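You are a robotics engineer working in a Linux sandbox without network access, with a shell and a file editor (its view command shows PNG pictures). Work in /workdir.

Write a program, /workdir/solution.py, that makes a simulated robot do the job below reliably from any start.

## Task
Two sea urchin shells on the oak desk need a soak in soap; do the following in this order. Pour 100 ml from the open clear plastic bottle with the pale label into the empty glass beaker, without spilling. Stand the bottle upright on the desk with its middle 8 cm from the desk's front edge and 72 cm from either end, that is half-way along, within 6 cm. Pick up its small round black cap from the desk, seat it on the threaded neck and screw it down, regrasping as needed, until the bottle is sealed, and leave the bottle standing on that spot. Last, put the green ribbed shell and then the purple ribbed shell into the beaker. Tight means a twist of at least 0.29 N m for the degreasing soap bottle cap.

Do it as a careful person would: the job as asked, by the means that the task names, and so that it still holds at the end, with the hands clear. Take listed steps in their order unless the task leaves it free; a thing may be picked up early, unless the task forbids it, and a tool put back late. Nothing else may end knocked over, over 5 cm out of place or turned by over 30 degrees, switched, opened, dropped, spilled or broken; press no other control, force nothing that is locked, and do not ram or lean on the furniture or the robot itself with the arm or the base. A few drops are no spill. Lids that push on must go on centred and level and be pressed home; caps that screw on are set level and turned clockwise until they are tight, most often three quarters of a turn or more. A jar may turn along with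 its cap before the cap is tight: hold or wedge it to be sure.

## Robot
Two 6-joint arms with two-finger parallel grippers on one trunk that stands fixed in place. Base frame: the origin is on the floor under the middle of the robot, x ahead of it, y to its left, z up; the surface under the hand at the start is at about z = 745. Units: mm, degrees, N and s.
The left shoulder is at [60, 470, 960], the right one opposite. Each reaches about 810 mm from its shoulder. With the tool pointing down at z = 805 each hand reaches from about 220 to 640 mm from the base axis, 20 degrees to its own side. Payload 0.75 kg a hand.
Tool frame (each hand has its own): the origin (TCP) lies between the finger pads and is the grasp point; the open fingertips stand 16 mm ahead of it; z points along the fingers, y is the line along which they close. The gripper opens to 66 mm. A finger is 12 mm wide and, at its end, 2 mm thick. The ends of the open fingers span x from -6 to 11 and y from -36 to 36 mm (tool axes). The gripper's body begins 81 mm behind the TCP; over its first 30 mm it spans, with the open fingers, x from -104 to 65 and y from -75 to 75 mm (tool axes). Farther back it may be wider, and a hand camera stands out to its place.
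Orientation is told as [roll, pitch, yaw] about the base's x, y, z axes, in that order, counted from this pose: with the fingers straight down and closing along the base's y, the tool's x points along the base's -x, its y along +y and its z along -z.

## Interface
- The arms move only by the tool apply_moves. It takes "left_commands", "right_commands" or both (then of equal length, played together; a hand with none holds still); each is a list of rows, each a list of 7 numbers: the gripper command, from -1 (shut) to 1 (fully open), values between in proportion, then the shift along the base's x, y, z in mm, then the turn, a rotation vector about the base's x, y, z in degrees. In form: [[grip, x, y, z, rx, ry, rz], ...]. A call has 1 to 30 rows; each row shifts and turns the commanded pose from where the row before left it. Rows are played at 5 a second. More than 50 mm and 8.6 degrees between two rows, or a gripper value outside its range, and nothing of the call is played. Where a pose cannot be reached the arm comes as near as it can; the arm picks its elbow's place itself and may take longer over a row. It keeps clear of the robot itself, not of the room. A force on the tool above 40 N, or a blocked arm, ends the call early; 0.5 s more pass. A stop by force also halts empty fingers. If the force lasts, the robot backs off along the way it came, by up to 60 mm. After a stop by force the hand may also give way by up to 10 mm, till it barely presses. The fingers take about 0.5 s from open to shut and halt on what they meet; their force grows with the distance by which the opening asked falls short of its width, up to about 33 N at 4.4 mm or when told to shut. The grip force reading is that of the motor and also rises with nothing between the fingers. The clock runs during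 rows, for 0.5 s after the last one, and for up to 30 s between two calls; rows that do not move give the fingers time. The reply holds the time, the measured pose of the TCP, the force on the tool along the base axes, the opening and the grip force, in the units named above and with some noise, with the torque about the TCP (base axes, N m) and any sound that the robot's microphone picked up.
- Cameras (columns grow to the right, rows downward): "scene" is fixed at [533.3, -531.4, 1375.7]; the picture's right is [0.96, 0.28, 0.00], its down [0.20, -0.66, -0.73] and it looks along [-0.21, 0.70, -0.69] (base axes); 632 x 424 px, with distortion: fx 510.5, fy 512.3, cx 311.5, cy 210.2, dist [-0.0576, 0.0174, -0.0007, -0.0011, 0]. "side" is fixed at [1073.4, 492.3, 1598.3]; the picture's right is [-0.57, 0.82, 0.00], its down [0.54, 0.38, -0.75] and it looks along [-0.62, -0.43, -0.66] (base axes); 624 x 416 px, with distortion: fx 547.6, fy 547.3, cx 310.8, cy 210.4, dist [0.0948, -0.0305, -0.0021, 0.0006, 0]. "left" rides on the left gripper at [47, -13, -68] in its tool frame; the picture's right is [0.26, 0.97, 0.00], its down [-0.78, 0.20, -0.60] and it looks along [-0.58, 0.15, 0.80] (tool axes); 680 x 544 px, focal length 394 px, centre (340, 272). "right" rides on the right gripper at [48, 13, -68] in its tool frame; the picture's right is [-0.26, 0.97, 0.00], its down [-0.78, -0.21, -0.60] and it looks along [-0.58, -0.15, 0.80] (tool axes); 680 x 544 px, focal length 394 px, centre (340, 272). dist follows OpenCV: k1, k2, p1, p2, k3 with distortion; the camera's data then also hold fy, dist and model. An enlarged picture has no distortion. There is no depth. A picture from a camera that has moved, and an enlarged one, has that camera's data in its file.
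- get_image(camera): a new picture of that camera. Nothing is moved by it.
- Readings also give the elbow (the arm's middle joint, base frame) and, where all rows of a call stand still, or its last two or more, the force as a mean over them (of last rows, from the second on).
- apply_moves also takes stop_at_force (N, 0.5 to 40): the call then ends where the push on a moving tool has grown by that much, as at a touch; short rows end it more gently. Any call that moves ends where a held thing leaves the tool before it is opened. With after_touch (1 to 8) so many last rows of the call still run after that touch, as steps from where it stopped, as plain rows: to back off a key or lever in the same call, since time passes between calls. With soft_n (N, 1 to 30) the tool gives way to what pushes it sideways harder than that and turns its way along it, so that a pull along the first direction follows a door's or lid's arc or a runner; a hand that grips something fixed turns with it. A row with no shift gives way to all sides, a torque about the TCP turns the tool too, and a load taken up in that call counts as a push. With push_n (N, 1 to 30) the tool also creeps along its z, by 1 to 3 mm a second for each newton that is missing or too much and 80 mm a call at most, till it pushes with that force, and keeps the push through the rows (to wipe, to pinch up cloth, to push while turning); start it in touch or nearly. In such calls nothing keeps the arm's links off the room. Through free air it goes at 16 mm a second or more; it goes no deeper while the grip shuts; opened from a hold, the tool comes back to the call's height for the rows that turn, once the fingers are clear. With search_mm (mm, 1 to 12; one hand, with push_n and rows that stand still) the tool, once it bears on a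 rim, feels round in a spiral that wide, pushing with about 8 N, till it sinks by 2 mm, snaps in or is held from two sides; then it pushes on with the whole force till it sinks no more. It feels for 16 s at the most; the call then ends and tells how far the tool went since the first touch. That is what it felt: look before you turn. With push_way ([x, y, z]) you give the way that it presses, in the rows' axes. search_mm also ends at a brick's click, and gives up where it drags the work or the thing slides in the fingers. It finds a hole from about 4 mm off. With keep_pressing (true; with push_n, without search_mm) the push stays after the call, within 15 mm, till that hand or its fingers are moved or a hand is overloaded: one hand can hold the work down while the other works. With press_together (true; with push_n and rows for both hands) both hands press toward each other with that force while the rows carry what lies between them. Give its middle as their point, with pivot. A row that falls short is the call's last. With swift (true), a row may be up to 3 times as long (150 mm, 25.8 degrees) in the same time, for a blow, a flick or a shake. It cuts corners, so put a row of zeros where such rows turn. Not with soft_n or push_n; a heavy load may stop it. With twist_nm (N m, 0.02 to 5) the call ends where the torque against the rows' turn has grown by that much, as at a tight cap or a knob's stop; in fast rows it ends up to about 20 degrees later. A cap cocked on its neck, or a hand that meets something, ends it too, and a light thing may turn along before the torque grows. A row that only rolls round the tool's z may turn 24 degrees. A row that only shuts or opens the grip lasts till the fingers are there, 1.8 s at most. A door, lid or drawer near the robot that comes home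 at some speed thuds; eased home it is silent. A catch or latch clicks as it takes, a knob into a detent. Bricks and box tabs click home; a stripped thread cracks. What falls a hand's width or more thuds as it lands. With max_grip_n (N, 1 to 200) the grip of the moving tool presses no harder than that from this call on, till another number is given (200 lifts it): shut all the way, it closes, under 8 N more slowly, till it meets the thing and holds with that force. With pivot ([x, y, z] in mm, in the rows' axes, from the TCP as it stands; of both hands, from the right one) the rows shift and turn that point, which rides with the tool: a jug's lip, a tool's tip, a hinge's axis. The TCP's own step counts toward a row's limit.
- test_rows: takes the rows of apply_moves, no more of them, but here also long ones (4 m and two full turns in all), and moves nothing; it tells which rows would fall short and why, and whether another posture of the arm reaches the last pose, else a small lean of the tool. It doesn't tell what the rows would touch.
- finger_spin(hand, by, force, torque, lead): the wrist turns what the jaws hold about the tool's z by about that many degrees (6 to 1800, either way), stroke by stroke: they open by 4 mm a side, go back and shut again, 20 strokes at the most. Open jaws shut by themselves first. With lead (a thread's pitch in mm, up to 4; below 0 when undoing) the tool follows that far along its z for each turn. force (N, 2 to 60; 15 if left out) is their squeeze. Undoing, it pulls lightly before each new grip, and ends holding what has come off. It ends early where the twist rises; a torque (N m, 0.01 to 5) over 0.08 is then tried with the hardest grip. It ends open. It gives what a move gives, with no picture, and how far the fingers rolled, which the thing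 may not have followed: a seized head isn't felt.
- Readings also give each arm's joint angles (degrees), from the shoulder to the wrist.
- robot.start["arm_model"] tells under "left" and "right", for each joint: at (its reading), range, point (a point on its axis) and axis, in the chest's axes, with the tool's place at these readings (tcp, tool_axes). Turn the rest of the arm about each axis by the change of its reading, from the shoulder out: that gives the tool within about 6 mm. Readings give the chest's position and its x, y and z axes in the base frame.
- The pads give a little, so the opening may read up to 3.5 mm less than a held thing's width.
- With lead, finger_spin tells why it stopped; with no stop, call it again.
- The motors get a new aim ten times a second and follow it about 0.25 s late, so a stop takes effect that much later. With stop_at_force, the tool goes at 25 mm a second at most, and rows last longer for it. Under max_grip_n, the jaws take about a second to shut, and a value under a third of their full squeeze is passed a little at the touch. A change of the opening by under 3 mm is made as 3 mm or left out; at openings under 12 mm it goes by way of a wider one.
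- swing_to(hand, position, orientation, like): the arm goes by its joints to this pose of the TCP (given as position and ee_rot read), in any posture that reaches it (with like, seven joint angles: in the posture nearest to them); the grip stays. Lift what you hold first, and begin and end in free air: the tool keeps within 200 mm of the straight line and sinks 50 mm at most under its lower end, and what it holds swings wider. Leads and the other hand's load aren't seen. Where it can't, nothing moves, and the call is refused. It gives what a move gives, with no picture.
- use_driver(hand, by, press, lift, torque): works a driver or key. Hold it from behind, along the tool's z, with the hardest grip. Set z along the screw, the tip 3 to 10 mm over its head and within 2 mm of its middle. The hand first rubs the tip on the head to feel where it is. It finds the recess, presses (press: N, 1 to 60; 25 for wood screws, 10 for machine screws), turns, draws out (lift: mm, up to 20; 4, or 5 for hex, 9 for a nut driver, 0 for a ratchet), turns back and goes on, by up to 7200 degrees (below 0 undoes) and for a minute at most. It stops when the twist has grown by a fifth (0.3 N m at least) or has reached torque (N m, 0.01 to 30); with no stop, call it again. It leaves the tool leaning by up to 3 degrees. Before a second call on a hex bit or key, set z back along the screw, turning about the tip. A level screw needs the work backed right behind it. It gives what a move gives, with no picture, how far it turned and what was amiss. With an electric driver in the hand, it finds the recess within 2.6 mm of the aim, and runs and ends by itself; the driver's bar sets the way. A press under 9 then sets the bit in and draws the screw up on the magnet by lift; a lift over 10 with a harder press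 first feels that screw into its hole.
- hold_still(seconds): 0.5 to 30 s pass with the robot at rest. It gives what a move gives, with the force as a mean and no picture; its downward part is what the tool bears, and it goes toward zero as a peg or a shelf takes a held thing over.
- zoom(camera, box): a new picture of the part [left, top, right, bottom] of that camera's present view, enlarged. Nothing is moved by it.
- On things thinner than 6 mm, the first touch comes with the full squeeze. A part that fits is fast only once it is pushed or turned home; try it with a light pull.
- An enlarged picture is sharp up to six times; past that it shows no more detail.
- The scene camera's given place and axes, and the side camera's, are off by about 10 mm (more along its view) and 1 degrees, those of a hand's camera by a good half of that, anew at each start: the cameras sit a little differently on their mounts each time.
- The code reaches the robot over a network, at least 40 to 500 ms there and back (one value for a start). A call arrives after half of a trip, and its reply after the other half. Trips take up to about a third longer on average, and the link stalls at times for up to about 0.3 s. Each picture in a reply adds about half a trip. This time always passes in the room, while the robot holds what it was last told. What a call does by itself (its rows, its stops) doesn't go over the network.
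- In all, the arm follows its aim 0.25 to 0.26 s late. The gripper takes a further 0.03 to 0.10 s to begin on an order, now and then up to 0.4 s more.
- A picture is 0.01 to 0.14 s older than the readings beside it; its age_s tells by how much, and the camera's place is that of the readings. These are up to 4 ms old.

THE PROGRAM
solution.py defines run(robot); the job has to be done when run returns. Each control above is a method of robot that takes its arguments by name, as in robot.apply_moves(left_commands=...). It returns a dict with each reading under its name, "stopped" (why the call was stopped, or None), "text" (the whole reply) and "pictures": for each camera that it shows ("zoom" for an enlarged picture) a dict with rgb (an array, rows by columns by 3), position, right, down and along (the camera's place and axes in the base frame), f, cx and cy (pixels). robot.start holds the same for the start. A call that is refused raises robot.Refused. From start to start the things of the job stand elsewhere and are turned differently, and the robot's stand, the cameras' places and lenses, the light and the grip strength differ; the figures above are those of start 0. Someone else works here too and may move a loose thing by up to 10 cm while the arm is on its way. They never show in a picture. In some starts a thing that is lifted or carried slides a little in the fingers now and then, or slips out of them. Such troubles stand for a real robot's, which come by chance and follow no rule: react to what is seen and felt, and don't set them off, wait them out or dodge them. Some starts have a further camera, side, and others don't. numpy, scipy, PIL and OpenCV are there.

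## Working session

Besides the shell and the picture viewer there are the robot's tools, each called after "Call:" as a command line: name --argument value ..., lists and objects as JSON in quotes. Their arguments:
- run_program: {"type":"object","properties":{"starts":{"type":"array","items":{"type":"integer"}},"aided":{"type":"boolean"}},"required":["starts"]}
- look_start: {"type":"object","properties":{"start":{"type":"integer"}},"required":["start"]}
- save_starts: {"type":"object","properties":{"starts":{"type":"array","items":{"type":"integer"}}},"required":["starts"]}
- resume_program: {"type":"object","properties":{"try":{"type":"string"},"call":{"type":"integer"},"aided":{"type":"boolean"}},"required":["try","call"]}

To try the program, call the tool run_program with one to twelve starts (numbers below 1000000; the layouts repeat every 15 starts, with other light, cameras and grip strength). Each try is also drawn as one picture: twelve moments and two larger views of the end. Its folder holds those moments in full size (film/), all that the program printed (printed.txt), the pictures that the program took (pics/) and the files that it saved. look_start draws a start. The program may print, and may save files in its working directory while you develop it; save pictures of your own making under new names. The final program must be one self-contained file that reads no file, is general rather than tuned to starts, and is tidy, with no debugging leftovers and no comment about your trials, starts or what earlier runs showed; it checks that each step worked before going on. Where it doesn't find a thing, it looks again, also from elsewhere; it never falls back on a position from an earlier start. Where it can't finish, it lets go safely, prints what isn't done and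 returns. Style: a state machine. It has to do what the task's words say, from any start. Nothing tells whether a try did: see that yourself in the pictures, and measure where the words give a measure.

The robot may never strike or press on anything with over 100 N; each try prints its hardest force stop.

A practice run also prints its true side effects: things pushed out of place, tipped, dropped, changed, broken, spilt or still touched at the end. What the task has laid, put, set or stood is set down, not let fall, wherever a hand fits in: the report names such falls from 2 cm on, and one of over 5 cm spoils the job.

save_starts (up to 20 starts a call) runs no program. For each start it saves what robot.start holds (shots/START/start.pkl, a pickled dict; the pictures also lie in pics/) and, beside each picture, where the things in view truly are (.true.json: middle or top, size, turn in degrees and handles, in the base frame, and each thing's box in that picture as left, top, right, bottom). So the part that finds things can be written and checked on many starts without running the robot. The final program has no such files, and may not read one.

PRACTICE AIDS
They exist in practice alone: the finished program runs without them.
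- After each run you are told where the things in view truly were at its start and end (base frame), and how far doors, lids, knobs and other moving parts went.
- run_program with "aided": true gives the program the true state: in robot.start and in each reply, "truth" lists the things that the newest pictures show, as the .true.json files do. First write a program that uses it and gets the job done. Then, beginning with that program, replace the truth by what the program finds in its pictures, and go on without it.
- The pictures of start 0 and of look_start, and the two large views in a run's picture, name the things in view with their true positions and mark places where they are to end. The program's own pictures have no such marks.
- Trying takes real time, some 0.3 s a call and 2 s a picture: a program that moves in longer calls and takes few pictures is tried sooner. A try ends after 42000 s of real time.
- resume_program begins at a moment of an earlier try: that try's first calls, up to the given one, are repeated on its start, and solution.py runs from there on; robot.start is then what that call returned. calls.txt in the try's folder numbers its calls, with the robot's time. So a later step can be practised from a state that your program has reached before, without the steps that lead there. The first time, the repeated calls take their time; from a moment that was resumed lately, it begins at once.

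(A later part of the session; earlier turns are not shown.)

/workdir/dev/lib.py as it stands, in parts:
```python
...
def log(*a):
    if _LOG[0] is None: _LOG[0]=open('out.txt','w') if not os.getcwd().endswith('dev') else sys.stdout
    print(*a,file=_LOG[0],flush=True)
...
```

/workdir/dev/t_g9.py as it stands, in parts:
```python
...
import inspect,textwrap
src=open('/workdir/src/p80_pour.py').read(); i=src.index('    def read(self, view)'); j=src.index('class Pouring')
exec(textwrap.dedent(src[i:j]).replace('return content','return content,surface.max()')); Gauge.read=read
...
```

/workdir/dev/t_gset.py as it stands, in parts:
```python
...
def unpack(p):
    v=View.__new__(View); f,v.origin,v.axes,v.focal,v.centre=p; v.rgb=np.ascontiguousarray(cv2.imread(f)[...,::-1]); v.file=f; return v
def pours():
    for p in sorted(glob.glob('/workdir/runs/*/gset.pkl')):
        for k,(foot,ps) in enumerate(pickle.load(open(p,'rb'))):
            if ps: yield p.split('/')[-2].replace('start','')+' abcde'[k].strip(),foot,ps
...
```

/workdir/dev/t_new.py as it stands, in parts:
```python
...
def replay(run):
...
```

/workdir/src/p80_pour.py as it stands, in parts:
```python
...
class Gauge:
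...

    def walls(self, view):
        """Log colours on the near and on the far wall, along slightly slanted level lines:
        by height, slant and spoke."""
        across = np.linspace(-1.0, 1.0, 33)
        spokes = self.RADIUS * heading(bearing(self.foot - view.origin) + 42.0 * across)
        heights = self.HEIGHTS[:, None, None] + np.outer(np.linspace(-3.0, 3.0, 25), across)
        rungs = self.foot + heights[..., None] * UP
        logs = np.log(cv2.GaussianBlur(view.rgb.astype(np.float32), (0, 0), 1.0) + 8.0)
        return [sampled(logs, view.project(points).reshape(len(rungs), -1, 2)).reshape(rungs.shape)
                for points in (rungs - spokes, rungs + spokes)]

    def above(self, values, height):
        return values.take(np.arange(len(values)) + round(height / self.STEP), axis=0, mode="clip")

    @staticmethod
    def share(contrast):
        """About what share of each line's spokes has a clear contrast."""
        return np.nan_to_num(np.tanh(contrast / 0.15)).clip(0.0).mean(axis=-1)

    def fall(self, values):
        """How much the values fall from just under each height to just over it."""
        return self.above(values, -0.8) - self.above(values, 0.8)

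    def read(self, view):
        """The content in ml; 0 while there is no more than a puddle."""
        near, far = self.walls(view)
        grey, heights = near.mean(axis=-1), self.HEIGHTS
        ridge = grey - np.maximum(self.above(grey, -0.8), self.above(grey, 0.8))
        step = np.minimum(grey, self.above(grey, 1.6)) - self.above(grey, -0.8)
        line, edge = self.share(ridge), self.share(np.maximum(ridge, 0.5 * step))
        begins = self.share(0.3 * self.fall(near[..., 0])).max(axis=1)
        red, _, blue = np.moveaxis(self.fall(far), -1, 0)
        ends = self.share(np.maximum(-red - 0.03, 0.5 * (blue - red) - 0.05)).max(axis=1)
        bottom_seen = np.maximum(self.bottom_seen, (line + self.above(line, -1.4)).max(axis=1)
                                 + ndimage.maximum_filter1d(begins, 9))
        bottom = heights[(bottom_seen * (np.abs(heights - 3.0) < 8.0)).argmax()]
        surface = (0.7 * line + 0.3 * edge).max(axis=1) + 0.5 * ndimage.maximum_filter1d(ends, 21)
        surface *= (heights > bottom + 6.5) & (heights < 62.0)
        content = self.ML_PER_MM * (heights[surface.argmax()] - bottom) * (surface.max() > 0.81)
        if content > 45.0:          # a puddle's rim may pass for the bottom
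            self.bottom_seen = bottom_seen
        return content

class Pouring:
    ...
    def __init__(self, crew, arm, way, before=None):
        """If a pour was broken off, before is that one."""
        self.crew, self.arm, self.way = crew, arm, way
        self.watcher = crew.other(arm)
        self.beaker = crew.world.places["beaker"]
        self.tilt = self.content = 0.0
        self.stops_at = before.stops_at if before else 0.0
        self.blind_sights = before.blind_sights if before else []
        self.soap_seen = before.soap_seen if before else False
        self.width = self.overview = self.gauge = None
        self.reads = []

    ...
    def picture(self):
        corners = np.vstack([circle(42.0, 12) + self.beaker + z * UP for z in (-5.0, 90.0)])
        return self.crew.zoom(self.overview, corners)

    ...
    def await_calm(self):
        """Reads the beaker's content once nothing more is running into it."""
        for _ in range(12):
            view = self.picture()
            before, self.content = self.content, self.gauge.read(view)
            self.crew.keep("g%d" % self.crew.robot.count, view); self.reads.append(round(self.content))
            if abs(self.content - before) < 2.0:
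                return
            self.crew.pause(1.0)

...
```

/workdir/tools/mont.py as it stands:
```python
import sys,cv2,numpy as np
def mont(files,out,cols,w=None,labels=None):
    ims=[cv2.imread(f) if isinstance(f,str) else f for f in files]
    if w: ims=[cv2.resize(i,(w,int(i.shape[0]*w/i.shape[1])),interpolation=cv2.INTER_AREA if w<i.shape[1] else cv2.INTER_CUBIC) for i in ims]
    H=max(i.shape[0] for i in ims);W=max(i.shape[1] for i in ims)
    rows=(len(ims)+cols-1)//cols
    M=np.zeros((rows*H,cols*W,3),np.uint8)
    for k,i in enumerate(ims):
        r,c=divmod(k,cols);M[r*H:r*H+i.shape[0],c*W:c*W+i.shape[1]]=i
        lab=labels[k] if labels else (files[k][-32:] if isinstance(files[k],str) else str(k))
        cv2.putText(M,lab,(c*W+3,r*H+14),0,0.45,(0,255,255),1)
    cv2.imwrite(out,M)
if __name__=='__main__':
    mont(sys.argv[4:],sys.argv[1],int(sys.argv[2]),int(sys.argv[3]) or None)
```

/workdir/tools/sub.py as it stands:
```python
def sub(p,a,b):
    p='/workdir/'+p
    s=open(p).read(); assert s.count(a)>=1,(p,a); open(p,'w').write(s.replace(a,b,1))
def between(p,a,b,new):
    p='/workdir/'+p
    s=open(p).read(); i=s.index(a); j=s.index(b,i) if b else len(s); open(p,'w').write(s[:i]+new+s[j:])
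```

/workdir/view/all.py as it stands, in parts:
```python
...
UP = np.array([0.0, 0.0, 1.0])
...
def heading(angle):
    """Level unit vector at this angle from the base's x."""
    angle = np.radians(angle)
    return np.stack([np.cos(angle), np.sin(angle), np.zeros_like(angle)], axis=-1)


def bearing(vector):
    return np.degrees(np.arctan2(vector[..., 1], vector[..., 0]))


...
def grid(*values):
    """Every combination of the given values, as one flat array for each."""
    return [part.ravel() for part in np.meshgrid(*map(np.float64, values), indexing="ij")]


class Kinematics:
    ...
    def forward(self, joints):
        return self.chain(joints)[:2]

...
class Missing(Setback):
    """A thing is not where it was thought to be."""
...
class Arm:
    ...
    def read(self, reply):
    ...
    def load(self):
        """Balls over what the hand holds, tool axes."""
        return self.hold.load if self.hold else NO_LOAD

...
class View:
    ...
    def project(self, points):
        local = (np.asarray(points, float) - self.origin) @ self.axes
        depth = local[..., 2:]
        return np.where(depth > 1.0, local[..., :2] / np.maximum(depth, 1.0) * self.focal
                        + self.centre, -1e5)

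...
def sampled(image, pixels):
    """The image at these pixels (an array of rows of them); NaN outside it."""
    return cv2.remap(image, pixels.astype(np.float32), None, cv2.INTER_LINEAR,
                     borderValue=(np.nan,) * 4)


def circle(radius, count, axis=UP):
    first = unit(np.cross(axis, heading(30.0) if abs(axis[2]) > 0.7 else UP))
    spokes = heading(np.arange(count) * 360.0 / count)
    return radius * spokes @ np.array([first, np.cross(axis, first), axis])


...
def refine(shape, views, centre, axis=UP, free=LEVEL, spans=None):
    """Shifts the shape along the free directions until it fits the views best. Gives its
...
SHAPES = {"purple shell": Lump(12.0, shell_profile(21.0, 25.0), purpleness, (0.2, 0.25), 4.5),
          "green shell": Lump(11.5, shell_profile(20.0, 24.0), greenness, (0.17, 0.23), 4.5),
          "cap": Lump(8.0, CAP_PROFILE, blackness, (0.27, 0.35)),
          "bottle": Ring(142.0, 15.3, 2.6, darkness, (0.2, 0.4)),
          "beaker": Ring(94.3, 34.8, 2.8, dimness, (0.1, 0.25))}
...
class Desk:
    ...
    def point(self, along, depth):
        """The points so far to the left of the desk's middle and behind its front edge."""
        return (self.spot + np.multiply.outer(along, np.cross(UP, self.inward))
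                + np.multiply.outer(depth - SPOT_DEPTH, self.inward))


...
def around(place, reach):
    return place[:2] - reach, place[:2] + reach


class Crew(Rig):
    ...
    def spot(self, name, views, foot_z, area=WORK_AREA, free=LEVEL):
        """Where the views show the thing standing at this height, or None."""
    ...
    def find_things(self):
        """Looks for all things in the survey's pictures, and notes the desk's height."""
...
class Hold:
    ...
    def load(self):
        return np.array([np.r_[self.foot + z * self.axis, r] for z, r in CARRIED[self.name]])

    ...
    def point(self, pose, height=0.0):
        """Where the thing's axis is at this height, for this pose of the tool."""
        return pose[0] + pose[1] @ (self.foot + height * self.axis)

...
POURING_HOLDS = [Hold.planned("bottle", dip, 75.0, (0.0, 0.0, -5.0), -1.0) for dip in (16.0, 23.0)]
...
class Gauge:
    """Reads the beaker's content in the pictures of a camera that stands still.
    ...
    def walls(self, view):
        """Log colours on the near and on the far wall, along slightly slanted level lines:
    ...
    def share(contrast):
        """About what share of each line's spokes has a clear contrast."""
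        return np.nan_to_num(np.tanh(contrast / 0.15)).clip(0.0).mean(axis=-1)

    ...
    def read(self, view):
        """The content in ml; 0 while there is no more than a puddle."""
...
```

View /workdir/view/m.png

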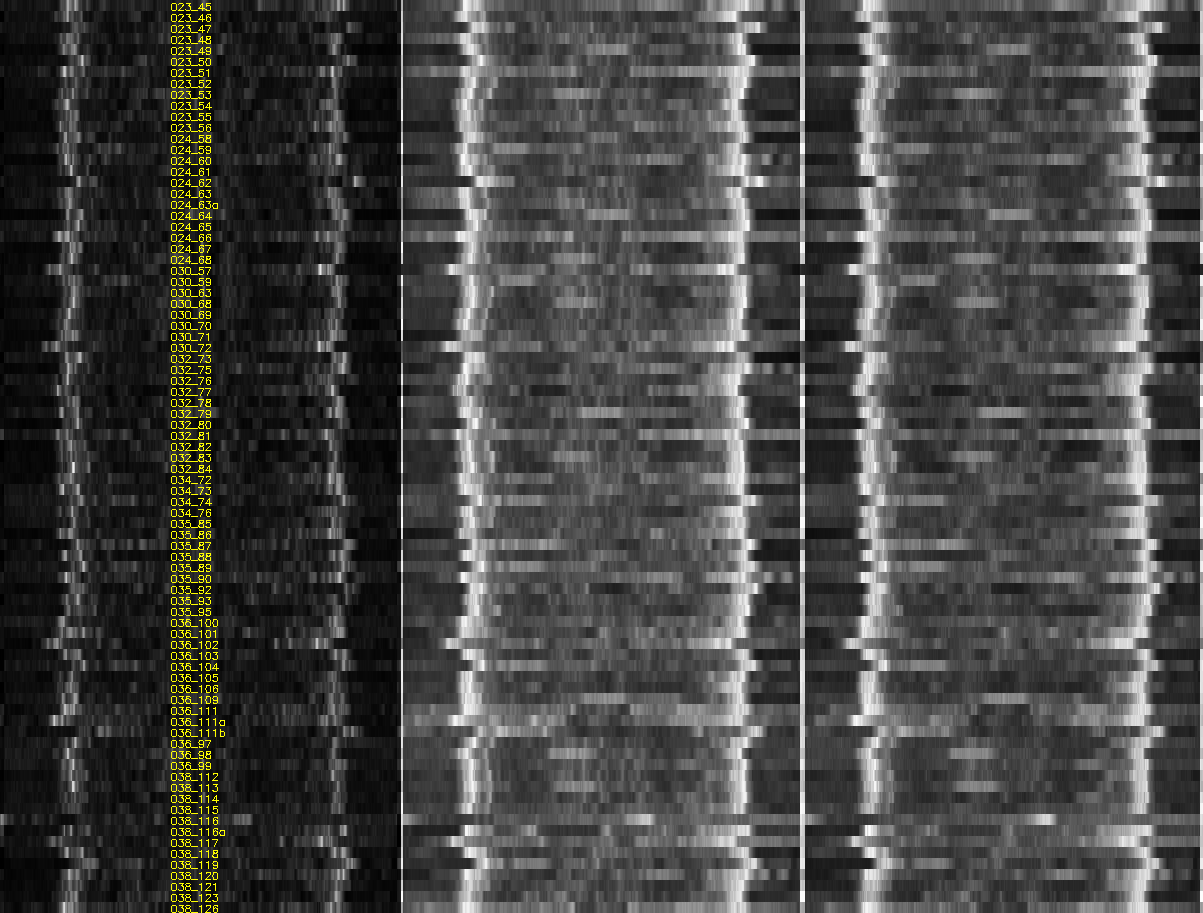

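```bash
cd /workdir/dev; cat > t_low3.py <<'EOF'
from t_gset import *
def score(v,foot,half=33.5,full=False):
    across=heading(bearing(foot-v.origin)+90.)
    heights=np.arange(8.,86.,2.)
    logs=np.log(cv2.GaussianBlur(v.rgb.astype(np.float32),(0,0),1.0)+8.)[...,2]
    shifts=np.arange(-10.,10.1,0.25)
    sides=[]
    for side in(-half,half):
        offsets=side+shifts[:,None,None]+np.outer(np.linspace(-.04,.04,9),heights-45.)
        pts=foot+offsets[...,None]*across+heights[:,None]*UP
        g=sampled(logs,v.project(pts).reshape(len(shifts),-1,2)).reshape(offsets.shape)
        c=np.abs(2*g[3:-3]-g[6:]-g[:-6])
        sides.append(ndimage.uniform_filter1d(Gauge.share(c),8,axis=0))
    m=np.minimum(*sides)
    return (m.max(),shifts[3:-3][m.max(1).argmax()]) if full else m.max()
T=[];F=[]
for n,foot,ps in pours():
    v=unpack(ps[0]); t=[score(v,foot,h) for h in(33,33.5,34)]; s,at=score(v,foot,full=True)
    f=[(score(v,foot+r*heading(bearing(foot-v.origin)+a)),r,a) for r in(30,45,70) for a in range(0,360,15)]
    T.append((s,n,at,t)); F.append((max(f),n))
print(np.mean([t[3] for t in T],0)); print([(round(float(s),2),n,float(a)) for s,n,a,_ in sorted(T)[:12]]); print('at',np.sort([t[2] for t in T])[[0,1,2,-3,-2,-1]])
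print([(round(float(f[0]),2),f[1],f[2],n) for f,n in sorted(F)[-12:]]); print(np.percentile([f[0][0] for f in F],[50,90]))
EOF
python t_low3.py
cat > t_low4.py <<'EOF'
from t_gset import *
def blue(v,foot):
    across=heading(bearing(foot-v.origin)+90.)
    u,z=np.meshgrid(np.arange(-33,33.1,1.),np.arange(-14,30.1,1.))
    logs=np.log(cv2.GaussianBlur(v.rgb.astype(np.float32),(0,0),1.0)+8.)
    return sampled(logs,v.project(foot+u[...,None]*across+z[...,None]*UP))
def one(a):
    n,foot,ps=a; g=Gauge(foot); first=None; out=[]
    for p in ps:
        v=unpack(p); c=g.read(v); near,far=g.walls(v); red=near[:,12,:,0]
        if first is None: first=red
        dark=np.mean(first-red>0.7,axis=1).sum()*g.STEP*g.ML_PER_MM
        out.append((round(c),round(dark)))
    return n,out
from multiprocessing import Pool
with Pool(2) as p: R=p.map(one,list(pours()),1)
pickle.dump(R,open('/tmp/dark.pkl','wb'))
for n,o in R:
    k=next((i for i,(c,d) in enumerate(o) if c>=26),len(o)-1)
    print(n,k,' '.join('%d/%d'%x for x in o[max(k-3,0):k+2]),'|','%d/%d'%o[-1],end=';  ')
EOF
OMP_NUM_THREADS=1 python t_low4.py
```

```text
[0.75 0.77 0.78]
[(0.38, '038_116', 9.25), (0.64, '032_73', 2.0), (0.67, '023_47', 4.25), (0.69, '032_78', 1.0), (0.7, '030_71', 1.5), (0.7, '036_111b', 3.75), (0.7, '024_59', 0.0), (0.71, '024_62', 2.75), (0.71, '038_123', 0.5), (0.71, '035_92', 4.0), (0.72, '038_115', 1.0), (0.72, '030_59', 1.5)]
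at [-4.25 -3.75 -3.75  4.25  4.75  9.25]
[(0.62, 30, 0, '023_45'), (0.63, 70, 15, '035_87'), (0.63, 30, 30, '036_111b'), (0.63, 30, 345, '038_117'), (0.64, 30, 300, '038_116'), (0.64, 45, 0, '036_111'), (0.65, 30, 345, '036_101'), (0.67, 30, 0, '036_111a'), (0.68, 45, 345, '038_126'), (0.68, 45, 345, '023_51'), (0.7, 45, 0, '024_66'), (0.72, 30, 0, '032_81')]
[0.51 0.63]
023_45 14 0/1 0/0 0/53 39/86 55/85 | 98/102;  023_46 14 0/0 0/0 0/46 36/78 54/98 | 100/116;  023_47 15 0/6 0/7 0/55 41/91 60/95 | 99/94;  023_48 14 0/0 0/0 0/69 52/80 66/75 | 103/91;  023_49 14 0/3 0/3 0/43 37/76 52/88 | 104/111;  023_50 13 0/18 0/46 0/54 31/67 41/68 | 101/105;  023_51 14 0/6 0/4 0/36 28/74 46/80 | 100/109;  023_52 14 0/0 0/0 0/22 30/62 48/77 | 97/110;  023_53 13 0/37 0/61 0/65 41/63 52/74 | 104/95;  023_54 13 0/20 0/59 0/75 37/83 46/87 | 95/107;  023_55 13 0/27 0/52 0/78 38/92 42/89 | 102/126;  023_56 13 0/26 0/50 0/53 31/73 43/79 | 96/99;  024_58 15 0/9 0/7 0/61 41/97 60/114 | 99/128;  024_59 14 0/0 0/0 0/28 39/66 49/87 | 60/63;  024_60 16 0/22 0/20 0/64 51/88 68/96 | 101/86;  024_61 15 0/3 0/3 0/26 34/79 52/97 | 104/130;  024_62 15 0/0 0/0 0/37 44/73 60/73 | 103/93;  024_63 13 0/49 0/69 0/68 26/78 30/79 | 67/110;  024_63a 0 64/0 64/0 | 64/0;  024_64 14 0/1 0/0 0/1 26/87 47/102 | 98/113;  024_65 14 0/0 0/0 0/51 41/47 52/83 | 106/102;  024_66 12 0/6 0/24 0/59 26/49 37/66 | 106/106;  024_67 15 0/0 0/0 0/63 39/85 53/110 | 96/114;  024_68 15 0/0 0/0 0/34 44/41 58/74 | 98/92;  030_57 14 0/0 0/0 0/27 35/38 52/66 | 104/85;  030_59 12 0/26 0/42 24/66 27/67 27/64 | 98/89;  030_63 13 0/52 0/73 0/86 35/99 44/104 | 106/128;  030_68 15 0/0 0/39 0/71 47/94 60/98 | 104/123;  030_69 16 0/18 0/5 0/56 52/83 68/105 | 102/126;  030_70 13 0/26 0/47 0/54 37/69 47/77 | 104/88;  030_71 16 0/13 0/10 0/51 53/85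 69/96 | 100/92;  030_72 16 0/7 0/9 0/62 59/86 66/64 | 101/95;  032_73 12 0/26 0/59 0/94 32/83 41/89 | 104/127;  032_75 15 0/4 0/5 0/55 35/94 60/93 | 103/105;  032_76 16 0/60 0/45 0/37 31/81 64/112 | 104/133;  032_77 16 0/25 0/12 0/42 46/128 65/144 | 105/164;  032_78 14 0/0 0/0 0/40 38/80 55/84 | 99/99;  032_79 14 0/0 0/0 0/34 31/75 48/91 | 101/114;  032_80 17 0/22 0/30 23/66 54/88 60/73 | 100/110;  032_81 14 0/6 0/6 0/73 43/90 57/101 | 99/107;  032_82 15 0/2 0/1 0/67 43/78 58/90 | 108/140;  032_83 19 0/66 0/76 0/70 47/77 75/95 | 96/119;  032_84 13 0/23 0/51 0/73 32/85 42/79 | 106/140;  034_72 15 0/3 0/4 22/69 52/78 54/81 | 106/102;  034_73 15 0/8 0/6 0/59 42/79 59/102 | 98/103;  034_74 16 0/3 0/3 0/30 36/58 55/88 | 104/81;  034_76 13 0/39 0/59 0/90 38/92 44/71 | 106/140;  035_85 16 0/2 0/2 22/41 49/61 64/66 | 96/81;  035_86 14 0/60 0/35 0/51 66/95 82/109 | 102/91;  035_87 11 0/3 0/26 0/54 27/56 37/52 | 100/64;  035_88 13 0/0 0/1 0/0 27/66 42/76 | 107/98;  035_89 14 0/0 0/0 0/45 39/78 47/69 | 105/107;  035_90 14 0/1 0/1 0/47 33/85 52/87 | 104/113;  035_92 15 0/4 0/3 0/82 49/105 59/78 | 108/84;  035_93 16 0/16 0/22 0/71 60/103 73/105 | 104/115;  035_95 15 0/10 0/12 0/66 52/97 62/75 | 99/129;  036_100 15 0/7 0/6 0/50 46/95 64/113 | 97/112;  036_101 14 0/61 25/87 0/66 37/88 41/79 | 96/114;  036_102 14 0/4 0/3 0/31 37/48 52/78 | 98/91;  036_103 14 0/1 0/1 0/38 38/67 52/87 | 98/105;  036_104 14 0/0 0/0 0/18 28/69 46/70 | 105/124;  036_105 15 0/12 0/17 0/17 28/64 51/101 | 97/85;  036_106 12 0/7 0/47 0/69 32/76 40/78 | 101/119;  036_109 15 0/4 0/7 0/43 39/81 56/99 | 97/98;  036_111 14 0/1 0/1 0/53 32/69 51/68 | 90/95;  036_111a 0 94/0 94/0 | 100/2;  036_111b 0 98/0 98/0 | 98/0;  036_97 16 0/14 0/6 0/53 43/77 60/97 | 97/102;  036_98 15 0/6 0/7 0/34 47/71 64/91 | 96/98;  036_99 14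 0/0 0/0 0/37 28/87 45/97 | 102/137;  038_112 14 0/0 0/0 0/28 33/66 45/66 | 98/87;  038_113 14 0/0 0/0 0/34 31/75 49/83 | 102/132;  038_114 14 0/0 0/0 0/30 30/59 44/86 | 95/100;  038_115 14 0/0 0/0 0/38 37/54 51/69 | 100/91;  038_116 19 0/52 0/62 0/65 0/64 | 0/64;  038_116a 0 115/0 111/0 | 111/0;  038_117 14 0/1 0/0 0/69 37/69 54/85 | 106/93;  038_118 12 0/16 0/25 0/42 31/56 40/67 | 100/98;  038_119 15 0/4 0/4 0/35 36/75 54/66 | 96/102;  038_120 14 0/0 0/0 0/49 39/103 51/85 | 97/113;  038_121 15 0/6 0/7 0/57 41/84 60/101 | 97/124;  038_123 13 0/0 0/0 0/53 41/82 53/83 | 97/116;  038_126 13 0/25 0/52 0/53 36/64 47/72 | 102/101;  
```

```bash
cd /workdir/dev; cat > t_low3.py <<'EOF'
from t_gset import *
def score(v,foot,half=34.0,k=0.5,full=False):
    across=heading(bearing(foot-v.origin)+90.)
    heights=np.arange(8.,86.,2.)
    logs=np.log(cv2.GaussianBlur(v.rgb.astype(np.float32),(0,0),1.0)+8.)[...,2]
    offsets=np.arange(-48.,48.1,0.25)[:,None,None]+np.outer(np.linspace(-.04,.04,9),heights-45.)
    pts=foot+offsets[...,None]*across+heights[:,None]*UP
    g=sampled(logs,v.project(pts).reshape(len(offsets),-1,2)).reshape(offsets.shape)
    c=ndimage.uniform_filter1d(Gauge.share(np.abs(2*g[3:-3]-g[6:]-g[:-6])),8,axis=0)
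    w=int(8*half)
    m=np.minimum(c[14:-14-w]-k*c[:-28-w],c[14+w:-14]-k*c[28+w:])
    return m.max()
def one(a):
    n,foot,ps=a; v=unpack(ps[0])
    return n,[(score(v,foot,h,k),max(score(v,foot+r*heading(bearing(foot-v.origin)+a),h,k) for r in(30,45,70) for a in (0,15,30,60,90,120,150,165,180,195,210,240,270,300,330,345))) for h,k in P]
P=[(34,0),(34,.5),(34,1),(34.5,.5)]
from multiprocessing import Pool
with Pool(2) as p: R=p.map(one,list(pours()),1)
for i,p in enumerate(P):
    print(p,'116: %.2f'%dict(R)['038_116'][i][0],'true',np.sort([r[i][0] for n,r in R if n!='038_116'])[[0,1,2,3,40]],'false',np.sort([r[i][1] for n,r in R if n!='038_116'])[[40,-4,-3,-2,-1]])
EOF
OMP_NUM_THREADS=1 python t_low3.py
cat > t_low4.py <<'EOF'
from t_gset import *
def one(a):
    n,foot,ps=a; g=Gauge(foot); first=None; out=[]
    for p in ps:
        v=unpack(p); c=g.read(v); near,far=g.walls(v); col=near[:,12]
        if first is None: first=col
        r,_,b=np.moveaxis(first-col,-1,0)
        out.append((round(c),round(np.mean((r>0.4)&(r-b>0.5),axis=1).sum()*g.STEP,1)))
        if c>=26: break
    return n,out
from multiprocessing import Pool
with Pool(2) as p: R=p.map(one,list(pours()),1)
for th in (4,6,8,10,12): print(th,np.bincount([sum(d>th for c,d in o[:-1]) for n,o in R]),'at first reading below:',sum(o[-1][1]<th for n,o in R if len(o)>1))
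for n,o in R:
    if sum(d>6 for c,d in o[:-1])>3: print(n,o[6:])
EOF
OMP_NUM_THREADS=1 python t_low4.py | sed 's/np.float64//g' | cut -c1-330
```

```text
(34, 0) 116: 0.38 true [0.64 0.69 0.69 0.71 0.79] false [0.51 0.67 0.68 0.7  0.72]
(34, 0.5) 116: 0.22 true [0.58 0.58 0.58 0.59 0.66] false [0.29 0.43 0.44 0.44 0.45]
(34, 1) 116: 0.05 true [0.36 0.36 0.38 0.4  0.54] false [0.16 0.25 0.26 0.26 0.27]
(34.5, 0.5) 116: 0.23 true [0.55 0.56 0.57 0.58 0.65] false [0.3  0.45 0.45 0.47 0.47]
4 [ 6 43  4  9  5  2  6  6  0  1  0  1] at first reading below: 0
6 [ 6 47  5  9  7  2  2  3  0  1  1] at first reading below: 0
8 [ 8 51  9  9  2  0  2  0  0  1  1] at first reading below: 0
10 [14 45 11  7  2  0  2  0  1  1] at first reading below: 0
12 [19 42 13  4  1  0  3  0  0  1] at first reading below: 0
023_53 [(0, (0.0)), (0, (0.4)), (0, (2.1)), (0, (7.2)), (0, (15.9)), (0, (21.9)), (0, (22.1)), (41, (22.2))]
023_55 [(0, (0.0)), (0, (0.5)), (0, (1.2)), (0, (6.3)), (0, (11.5)), (0, (19.5)), (0, (26.9)), (38, (26.8))]
024_60 [(0, (0.0)), (0, (0.1)), (0, (1.4)), (0, (6.7)), (0, (6.9)), (0, (6.9)), (0, (6.9)), (0, (7.0)), (0, (7.0)), (0, (20.6)), (51, (28.1))]
024_63 [(0, (0.0)), (0, (0.3)), (0, (2.7)), (0, (6.9)), (0, (14.9)), (0, (24.7)), (0, (25.1)), (26, (25.3))]
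030_63 [(0, (0.0)), (0, (0.1)), (0, (2.6)), (0, (7.0)), (0, (15.0)), (0, (21.3)), (0, (24.1)), (35, (25.2))]
030_70 [(0, (0.0)), (0, (0.0)), (0, (1.2)), (0, (6.7)), (0, (11.7)), (0, (22.1)), (0, (23.6)), (37, (23.4))]
032_76 [(0, (0.0)), (0, (0.2)), (0, (0.3)), (0, (1.8)), (0, (12.8)), (0, (16.0)), (0, (15.8)), (0, (15.9)), (0, (15.9)), (0, (15.9)), (31, (24.9))]
032_77 [(0, (0.0)), (0, (0.0)), (0, (0.8)), (0, (5.0)), (0, (6.4)), (0, (6.1)), (0, (6.1)), (0, (6.0)), (0, (5.8)), (0, (23.5)), (46, (33.1))]
032_80 [(0, (0.0)), (0, (0.0)), (0, (0.0)), (0, (2.1)), (0, (7.9)), (0, (13.1)), (0, (13.0)), (0, (13.0)), (0, (13.0)), (0, (13.0)), (23, (23.6)), (54, (29.9))]
032_83 [(0, (0.0)), (0, (0.0)), (0, (2.3)), (0, (3.8)), (0, (13.0)), (0, (21.5)), (0, (21.3)), (0, (20.7)), (0, (21.0)), (0, (20.8)), (0, (20.8)), (0, (20.8)), (0, (20.7)), (47, (26.3))]
035_86 [(0, (0.0)), (0, (0.0)), (0, (1.0)), (0, (6.4)), (0, (14.6)), (0, (21.5)), (0, (14.3)), (0, (14.7)), (66, (34.4))]
035_93 [(0, (0.0)), (0, (0.8)), (0, (0.7)), (0, (7.1)), (0, (6.9)), (0, (7.0)), (0, (6.9)), (0, (7.0)), (0, (7.0)), (0, (27.5)), (60, (33.9))]
035_95 [(0, (0.0)), (0, (0.8)), (0, (5.4)), (0, (6.5)), (0, (6.6)), (0, (6.5)), (0, (6.5)), (0, (6.3)), (0, (22.5)), (52, (27.4))]
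036_101 [(0, (0.0)), (0, (0.0)), (0, (1.6)), (0, (5.7)), (0, (10.3)), (0, (23.0)), (25, (24.0)), (0, (24.3)), (37, (23.7))]
036_105 [(0, (0.0)), (0, (0.0)), (0, (0.9)), (0, (4.7)), (0, (6.5)), (0, (6.5)), (0, (6.4)), (0, (6.5)), (0, (6.5)), (28, (21.0))]
038_116 [(0, (0.3)), (0, (1.3)), (0, (4.1)), (0, (8.9)), (0, (10.2)), (0, (9.7)), (0, (11.5)), (0, (14.3)), (0, (14.5)), (0, (14.3)), (0, (15.0)), (0, (15.4)), (0, (16.0)), (0, (15.7))]
```

```bash
cd /workdir; cat > /tmp/e2.py <<'EOF'
from sub import sub
f='src/p80_pour.py'
sub(f,'''    def walls(self, view):
''','''    @staticmethod
    def colours(view, points):
        """The view's log colours at an array of points."""
        logs = np.log(cv2.GaussianBlur(view.rgb.astype(np.float32), (0, 0), 1.0) + 8.0)
        return sampled(logs, view.project(points).reshape(len(points), -1, 2)).reshape(points.shape)

    def beaker_seen(self, view):
        """How clearly the fine upright lines at both sides of the glass show, about where the
        beaker is thought to be; the offsets run across it in quarters of a mm."""
        heights = np.arange(8.0, 86.0, 2.0)
        leans = np.outer(np.linspace(-0.04, 0.04, 9), heights - heights.mean())
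        offsets = np.arange(-48.0, 48.1, 0.25)[:, None, None] + leans
        across = offsets[..., None] * heading(bearing(self.foot - view.origin) + 90.0)
        blue = self.colours(view, self.foot + across + heights[:, None] * UP)[..., 2]
        lines = self.share(np.abs(2.0 * blue[3:-3] - blue[6:] - blue[:-6]))
        lines = ndimage.uniform_filter1d(lines, 8, axis=0)
        left, right = lines[14:] - 0.5 * lines[:-14], lines[:-14] - 0.5 * lines[14:]
        return np.minimum(left[:-286], right[286:]).max()

    def walls(self, view):
''')
sub(f,'''        logs = np.log(cv2.GaussianBlur(view.rgb.astype(np.float32), (0, 0), 1.0) + 8.0)
        return [sampled(logs, view.project(points).reshape(len(rungs), -1, 2)).reshape(rungs.shape)
                for points in (rungs - spokes, rungs + spokes)]
''','''        return self.colours(view, rungs - spokes), self.colours(view, rungs + spokes)
''')
EOF
PYTHONPATH=tools python /tmp/e2.py; cd dev; cat > t_low5.py <<'EOF'
from t_gset import *
def one(a):
    n,foot,ps=a; g=Gauge(foot)
    return n,[g.beaker_seen(unpack(p)) for p in ps]
from multiprocessing import Pool
with Pool(2) as p: R=p.map(one,list(pours()),1)
for n,o in sorted(R,key=lambda r:min(r[1]))[:9]: print(n,'first %.2f min %.2f at %d of %d max %.2f'%(o[0],min(o),np.argmin(o),len(o),max(o)))
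EOF
OMP_NUM_THREADS=1 python t_low5.py; cd ..; P=runs/038_start116/pics; python tools/mont.py view/m.png 4 380 $P/219_right.png $P/222_left.png $P/225_left.png $P/227_left.png $P/231_right.png $P/237_left.png $P/239_left.png $P/241_left.png $P/293_left.png $P/295_left.png $P/297_left.png $P/306_zoom.png
```

```text
038_116 first 0.23 min 0.21 at 1 of 20 max 0.27
038_114 first 0.60 min 0.53 at 16 of 22 max 0.60
036_104 first 0.62 min 0.56 at 9 of 25 max 0.63
034_74 first 0.59 min 0.56 at 11 of 26 max 0.64
032_78 first 0.58 min 0.56 at 16 of 23 max 0.62
024_59 first 0.61 min 0.56 at 12 of 20 max 0.62
035_89 first 0.60 min 0.57 at 9 of 27 max 0.64
030_59 first 0.61 min 0.57 at 7 of 26 max 0.63
032_81 first 0.60 min 0.57 at 22 of 23 max 0.61
```

View /workdir/view/m.png

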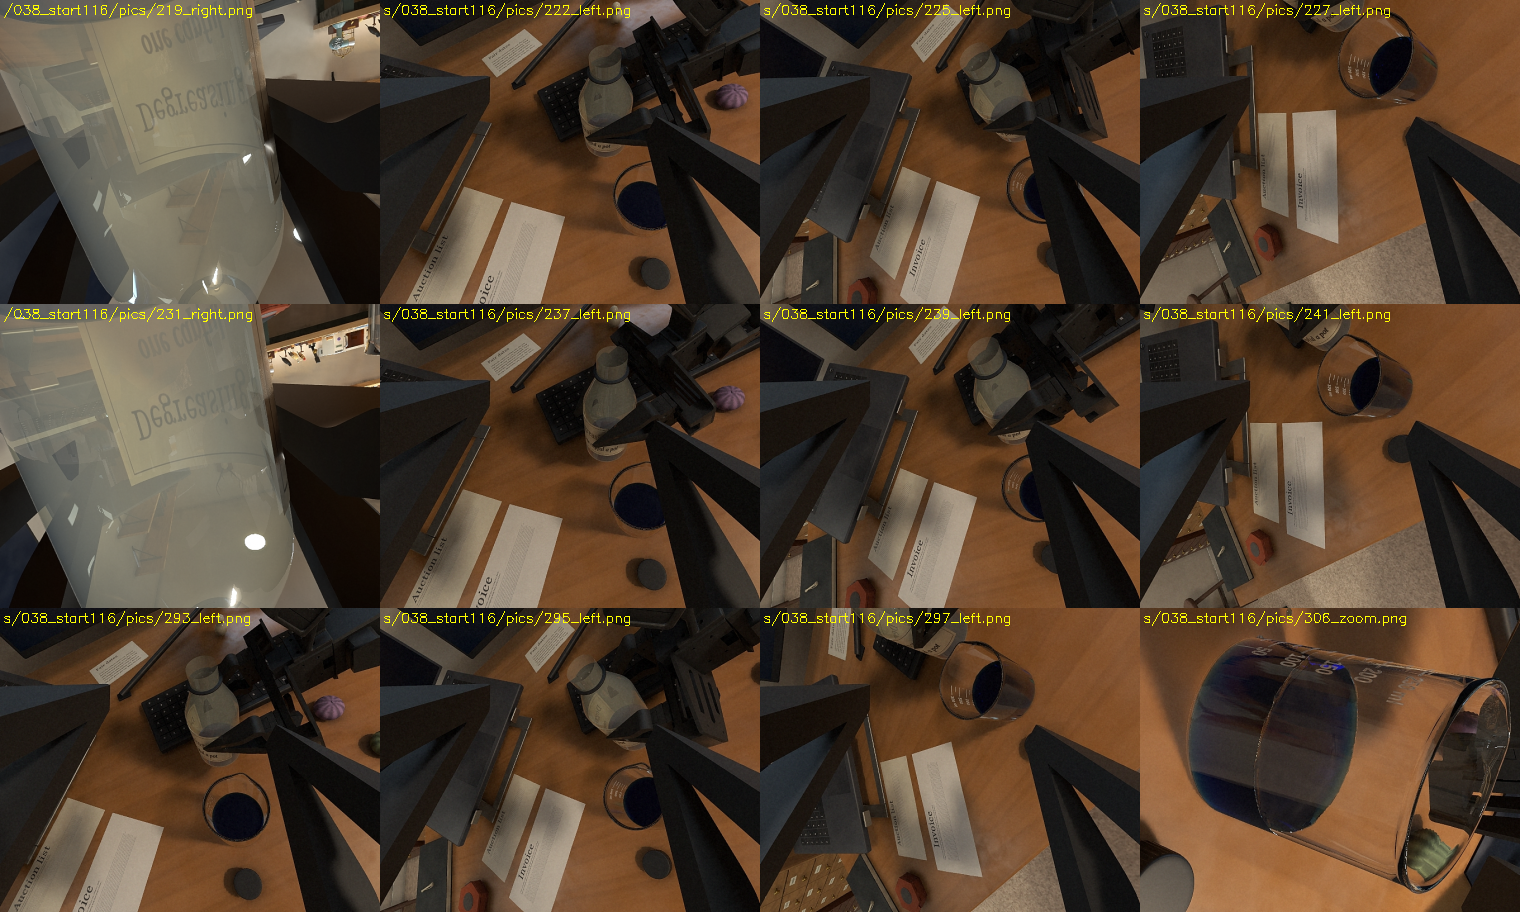

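```bash
cd /workdir/dev; cat > t_116.py <<'EOF'
from t_new import *
lg=lib.log; lib.log=lambda *a:None
c,V=replay('038_start116'); c.find_things(); print(c.world.places); lib.log=lg
c.world.places.pop('bottle'); c.world.places['beaker']=np.array([495,-78,c.world.top])
a=c.arms[1]
for m,ns,b in((147,(154,157),159),(219,(222,225),227),(231,(237,239),241),(290,(293,295),297)):
    pose=a.kin.forward(V[m].motor+a.zero)
    h=min(POURING_HOLDS,key=lambda h:-(pose[1]@h.axis)[2]); foot=h.point(pose); print('---',m,foot,pose[1]@h.axis)
    for vs in([ns[0]],[ns[1]],ns):
        f=c.spot('bottle',[V[n] for n in vs],foot[2],around(foot,130)); print(vs,None if f is None else f-foot)
    print('3d',refine(SHAPES['bottle'],[V[n] for n in ns],foot+142*UP,free=np.eye(3),spans=(10,4,1.2))[0]-142*UP-foot)
    c.spot('beaker',[V[b]],c.world.top,around(c.world.places['beaker'],130))
EOF
python t_116.py
```

```text
{'purple shell': array([ 414.93, -293.35,  743.17]), 'green shell': array([ 334.73, -249.9 ,  742.97]), 'cap': array([460.45, -10.57, 743.57]), 'bottle': array([ 426.35, -190.75,  742.98]), 'beaker': array([520.95, -66.05, 744.08])}
--- 147 [ 572.13 -152.92  776.  ] [0.01 0.   1.  ]
spot bottle 1 [ 521.28 -229.27  918.  ] 0.17 0.26 1.0
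spot bottle 1 [ 522.83 -153.32  918.  ] 0.13 0.16 1.0
spot bottle 1 [513.63 -60.12 918.  ] 0.12 0.24 1.0
[154] None
spot bottle 1 [ 575.58 -155.02  918.  ] 0.36 0.62 1.0
[157] [ 3.45 -2.1   0.  ]
spot bottle 2 [ 575.38 -155.12  918.  ] 0.34 0.46 2.0
(154, 157) [ 3.25 -2.2   0.  ]
3d [ 2.3 -1.3  1.4]
spot beaker 1 [522.2  -67.05 837.47] 0.25 0.61 1.0
--- 219 [ 575.61 -153.21  781.74] [-0.01 -0.01  1.  ]
spot bottle 1 [501.56 -62.56 923.74] 0.15 0.39 0.6
spot bottle 1 [ 491.41 -239.36  923.74] 0.13 0.21 0.9
spot bottle 1 [ 515.66 -186.16  923.74] 0.12 0.19 1.0
[222] None
spot bottle 1 [ 557.76 -159.06  923.74] 0.15 0.33 1.0
spot bottle 1 [ 510.21 -168.01  923.74] 0.13 0.16 1.0
spot bottle 1 [ 493.41 -142.71  923.74] 0.12 0.17 0.9
[225] None
spot bottle 2 [ 558.41 -158.31  923.74] 0.14 0.27 2.0
spot bottle 2 [ 491.41 -239.36  923.74] 0.13 0.21 0.9
spot bottle 2 [ 483.06 -145.81  923.74] 0.12 0.11 2.0
(222, 225) [-17.2  -5.1   0. ]
3d [-13.3  -9.   -6.7]
spot beaker 1 [495.8  -81.45 837.47] 0.16 0.38 1.0
--- 231 [ 568.04 -149.26  776.52] [0.01 0.   1.  ]
spot bottle 1 [ 489.94 -142.11  918.52] 0.16 0.25 1.0
spot bottle 1 [ 491.89 -189.11  918.52] 0.13 0.24 1.0
spot bottle 1 [ 563.24 -113.11  918.52] 0.13 0.14 1.0
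[237] None
spot bottle 1 [ 489.39 -138.01  918.52] 0.14 0.27 0.9
spot bottle 1 [ 516.89 -195.81  918.52] 0.13 0.16 1.0
spot bottle 1 [477.84 -71.46 918.52] 0.12 0.45 0.5
[239] None
spot bottle 2 [ 489.64 -141.81  918.52] 0.15 0.17 2.0
spot bottle 2 [ 517.09 -195.51  918.52] 0.15 0.16 2.0
spot bottle 2 [ 568.59 -131.11  918.52] 0.13 0.10 2.0
(237, 239) None
3d [  1.    0.5 -12. ]
spot beaker 1 [495.75 -81.25 837.47] 0.15 0.45 1.0
--- 290 [ 547.36 -166.43  777.83] [ 0. -0.  1.]
spot bottle 1 [ 549.26 -167.28  919.83] 0.12 0.31 1.0
spot bottle 1 [ 461.36 -212.58  919.83] 0.11 0.16 1.0
spot bottle 1 [ 487.01 -137.28  919.83] 0.11 0.30 0.8
[293] None
spot bottle 1 [ 548.91 -167.38  919.83] 0.17 0.33 1.0
spot bottle 1 [ 454.46 -153.63  919.83] 0.15 0.20 0.9
spot bottle 1 [465.91 -74.98 919.83] 0.13 0.33 0.7
[295] None
spot bottle 2 [ 549.21 -167.28  919.83] 0.18 0.33 2.0
spot bottle 2 [ 459.36 -167.43  919.83] 0.14 0.16 2.0
(293, 295) [ 1.85 -0.85  0.  ]
3d [ 2.6 -1.9 -1.4]
spot beaker 1 [495.7  -81.35 837.47] 0.15 0.34 1.0
```

```bash
cd /workdir/dev; cat >> t_116.py <<'EOF'
T=[];U=[]
for m,n in((147,157),(219,225),(231,239),(290,295)):
    pose=a.kin.forward(V[m].motor+a.zero); h=min(POURING_HOLDS,key=lambda h:-(pose[1]@h.axis)[2]); ctr=h.point(pose,142.)
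    im=cv2.resize(V[n].rgb[...,::-1],None,fx=2,fy=2)
    for p in V[n].project(ctr+circle(15.3,16)): cv2.circle(im,tuple((2*p+.5).round().astype(int)),2,(0,255,0),-1)
    x,y=(2*V[n].project(ctr)).astype(int); T.append(im[y-120:y+160,x-170:x+170]); U.append(cv2.resize(V[m].rgb[...,::-1],(340,272)))
cv2.imwrite('../view/m.png',np.vstack([np.hstack(T),np.hstack(U)]))
EOF
python t_116.py >/dev/null
```

```text
(no output)
```

View /workdir/view/m.png

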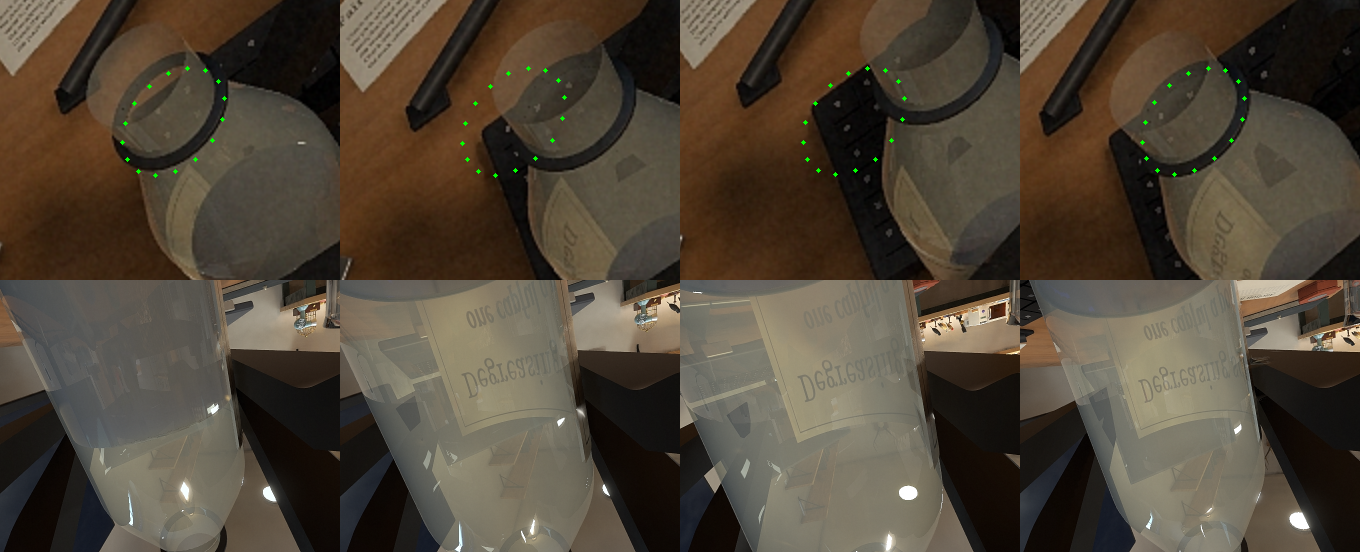

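```bash
cd /workdir; cat > /tmp/e3.py <<'EOF'
from sub import sub
f='src/p80_pour.py'
sub(f,'''        self.soap_seen = before.soap_seen if before else False
''','''        self.soap_seen = before.soap_seen if before else False
        self.least_seen = before.least_seen if before else 0.47     # of the beaker's sides
''')
sub(f,'''            view = self.picture()
            before, self.content''','''            view = self.picture()
            if self.gauge.beaker_seen(view) < self.least_seen:
                self.least_seen -= 0.06         # it may be the picture that is poor
                raise Missing("beaker")
            before, self.content''')
sub(f,'''        """Reads the beaker's content once nothing more is running into it."""
''','''        """Reads the beaker's content once nothing more is running into it, and checks in
        each picture that the beaker is still under the bottle's mouth."""
''')
sub(f,'''        """How clearly the fine upright lines at both sides of the glass show, about where the
        beaker is thought to be; the offsets run across it in quarters of a mm."""
        heights = np.arange(8.0, 86.0, 2.0)
        leans = np.outer(np.linspace(-0.04, 0.04, 9), heights - heights.mean())
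        offsets = np.arange(-48.0, 48.1, 0.25)[:, None, None] + leans
''','''        """How clearly the fine upright lines at both sides of the glass stand out from what
        lies just beside it, within about 10 mm of where the beaker is thought to be."""
        step, heights = 0.25, np.arange(8.0, 86.0, 2.0)
        beside, apart = round(3.5 / step), round((68.0 + 3.5) / step)
        leans = np.outer(np.linspace(-0.04, 0.04, 9), heights - heights.mean())
        offsets = np.arange(-48.0, 48.0 + step, step)[:, None, None] + leans
''')
sub(f,'''        left, right = lines[14:] - 0.5 * lines[:-14], lines[:-14] - 0.5 * lines[14:]
        return np.minimum(left[:-286], right[286:]).max()
''','''        right, left = lines[:-beside], lines[beside:]
        return np.minimum((left - 0.5 * right)[:-apart], (right - 0.5 * left)[apart:]).max()
''')
EOF
PYTHONPATH=tools python /tmp/e3.py; cd dev; OMP_NUM_THREADS=1 python t_low5.py | head -3; cd ..; cat runs/038_start123/printed.txt; sed -n '118,175p' runs/038_start123/calls.txt | awk '{printf "%s:%s:%s ",$1,$2,substr($4,1,3)}'; L=$(for s in 112 113 114 115 117 118 119 120 121 123 126; do python - <<EOF
import pickle
print(pickle.load(open('/workdir/runs/038_start$s/gset.pkl','rb'))[-1][1][-1][0])
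EOF
done); python tools/mont.py view/m.png 4 380 $L
```

```text
038_116 first 0.23 min 0.21 at 1 of 20 max 0.27
038_114 first 0.60 min 0.53 at 16 of 22 max 0.60
036_104 first 0.62 min 0.56 at 9 of 25 max 0.63
Setback in aim_bottle: there is no way to pour
Poured 97 ml.
The job is done.
118:340.1:app 119:342.1:app 120:344.6:app 121:344.9:get 122:347.3:app 123:347.7:get 124:350.3:app 125:351.9:app 126:353.8:app 127:355.4:app 128:357.1:app 129:358.7:app 130:360.4:app 131:362.0:app 132:363.7:app 133:365.3:app 134:367.0:app 135:368.6:app 136:370.3:app 137:371.9:app 138:373.6:app 139:375.2:app 140:377.1:app 141:378.9:app 142:381.6:app 143:389.4:app 144:390.8:swi 145:393.3:app 146:393.6:get 147:395.4:app 148:398.2:app 149:398.5:get 150:400.9:app 151:402.3:swi 152:407.1:app 153:408.8:app 154:410.5:app 155:410.8:get 156:413.1:app 157:413.4:get 158:416.1:app 159:417.7:app 160:419.4:app 161:421.0:app 162:422.7:app 163:424.5:app 164:427.0:app 165:427.3:get 166:429.9:app 167:430.3:get 168:433.0:app 169:433.4:get 170:436.2:app 171:436.6:get 172:439.2:app 173:439.5:get 174:442.1:app 175:442.5:get 
```

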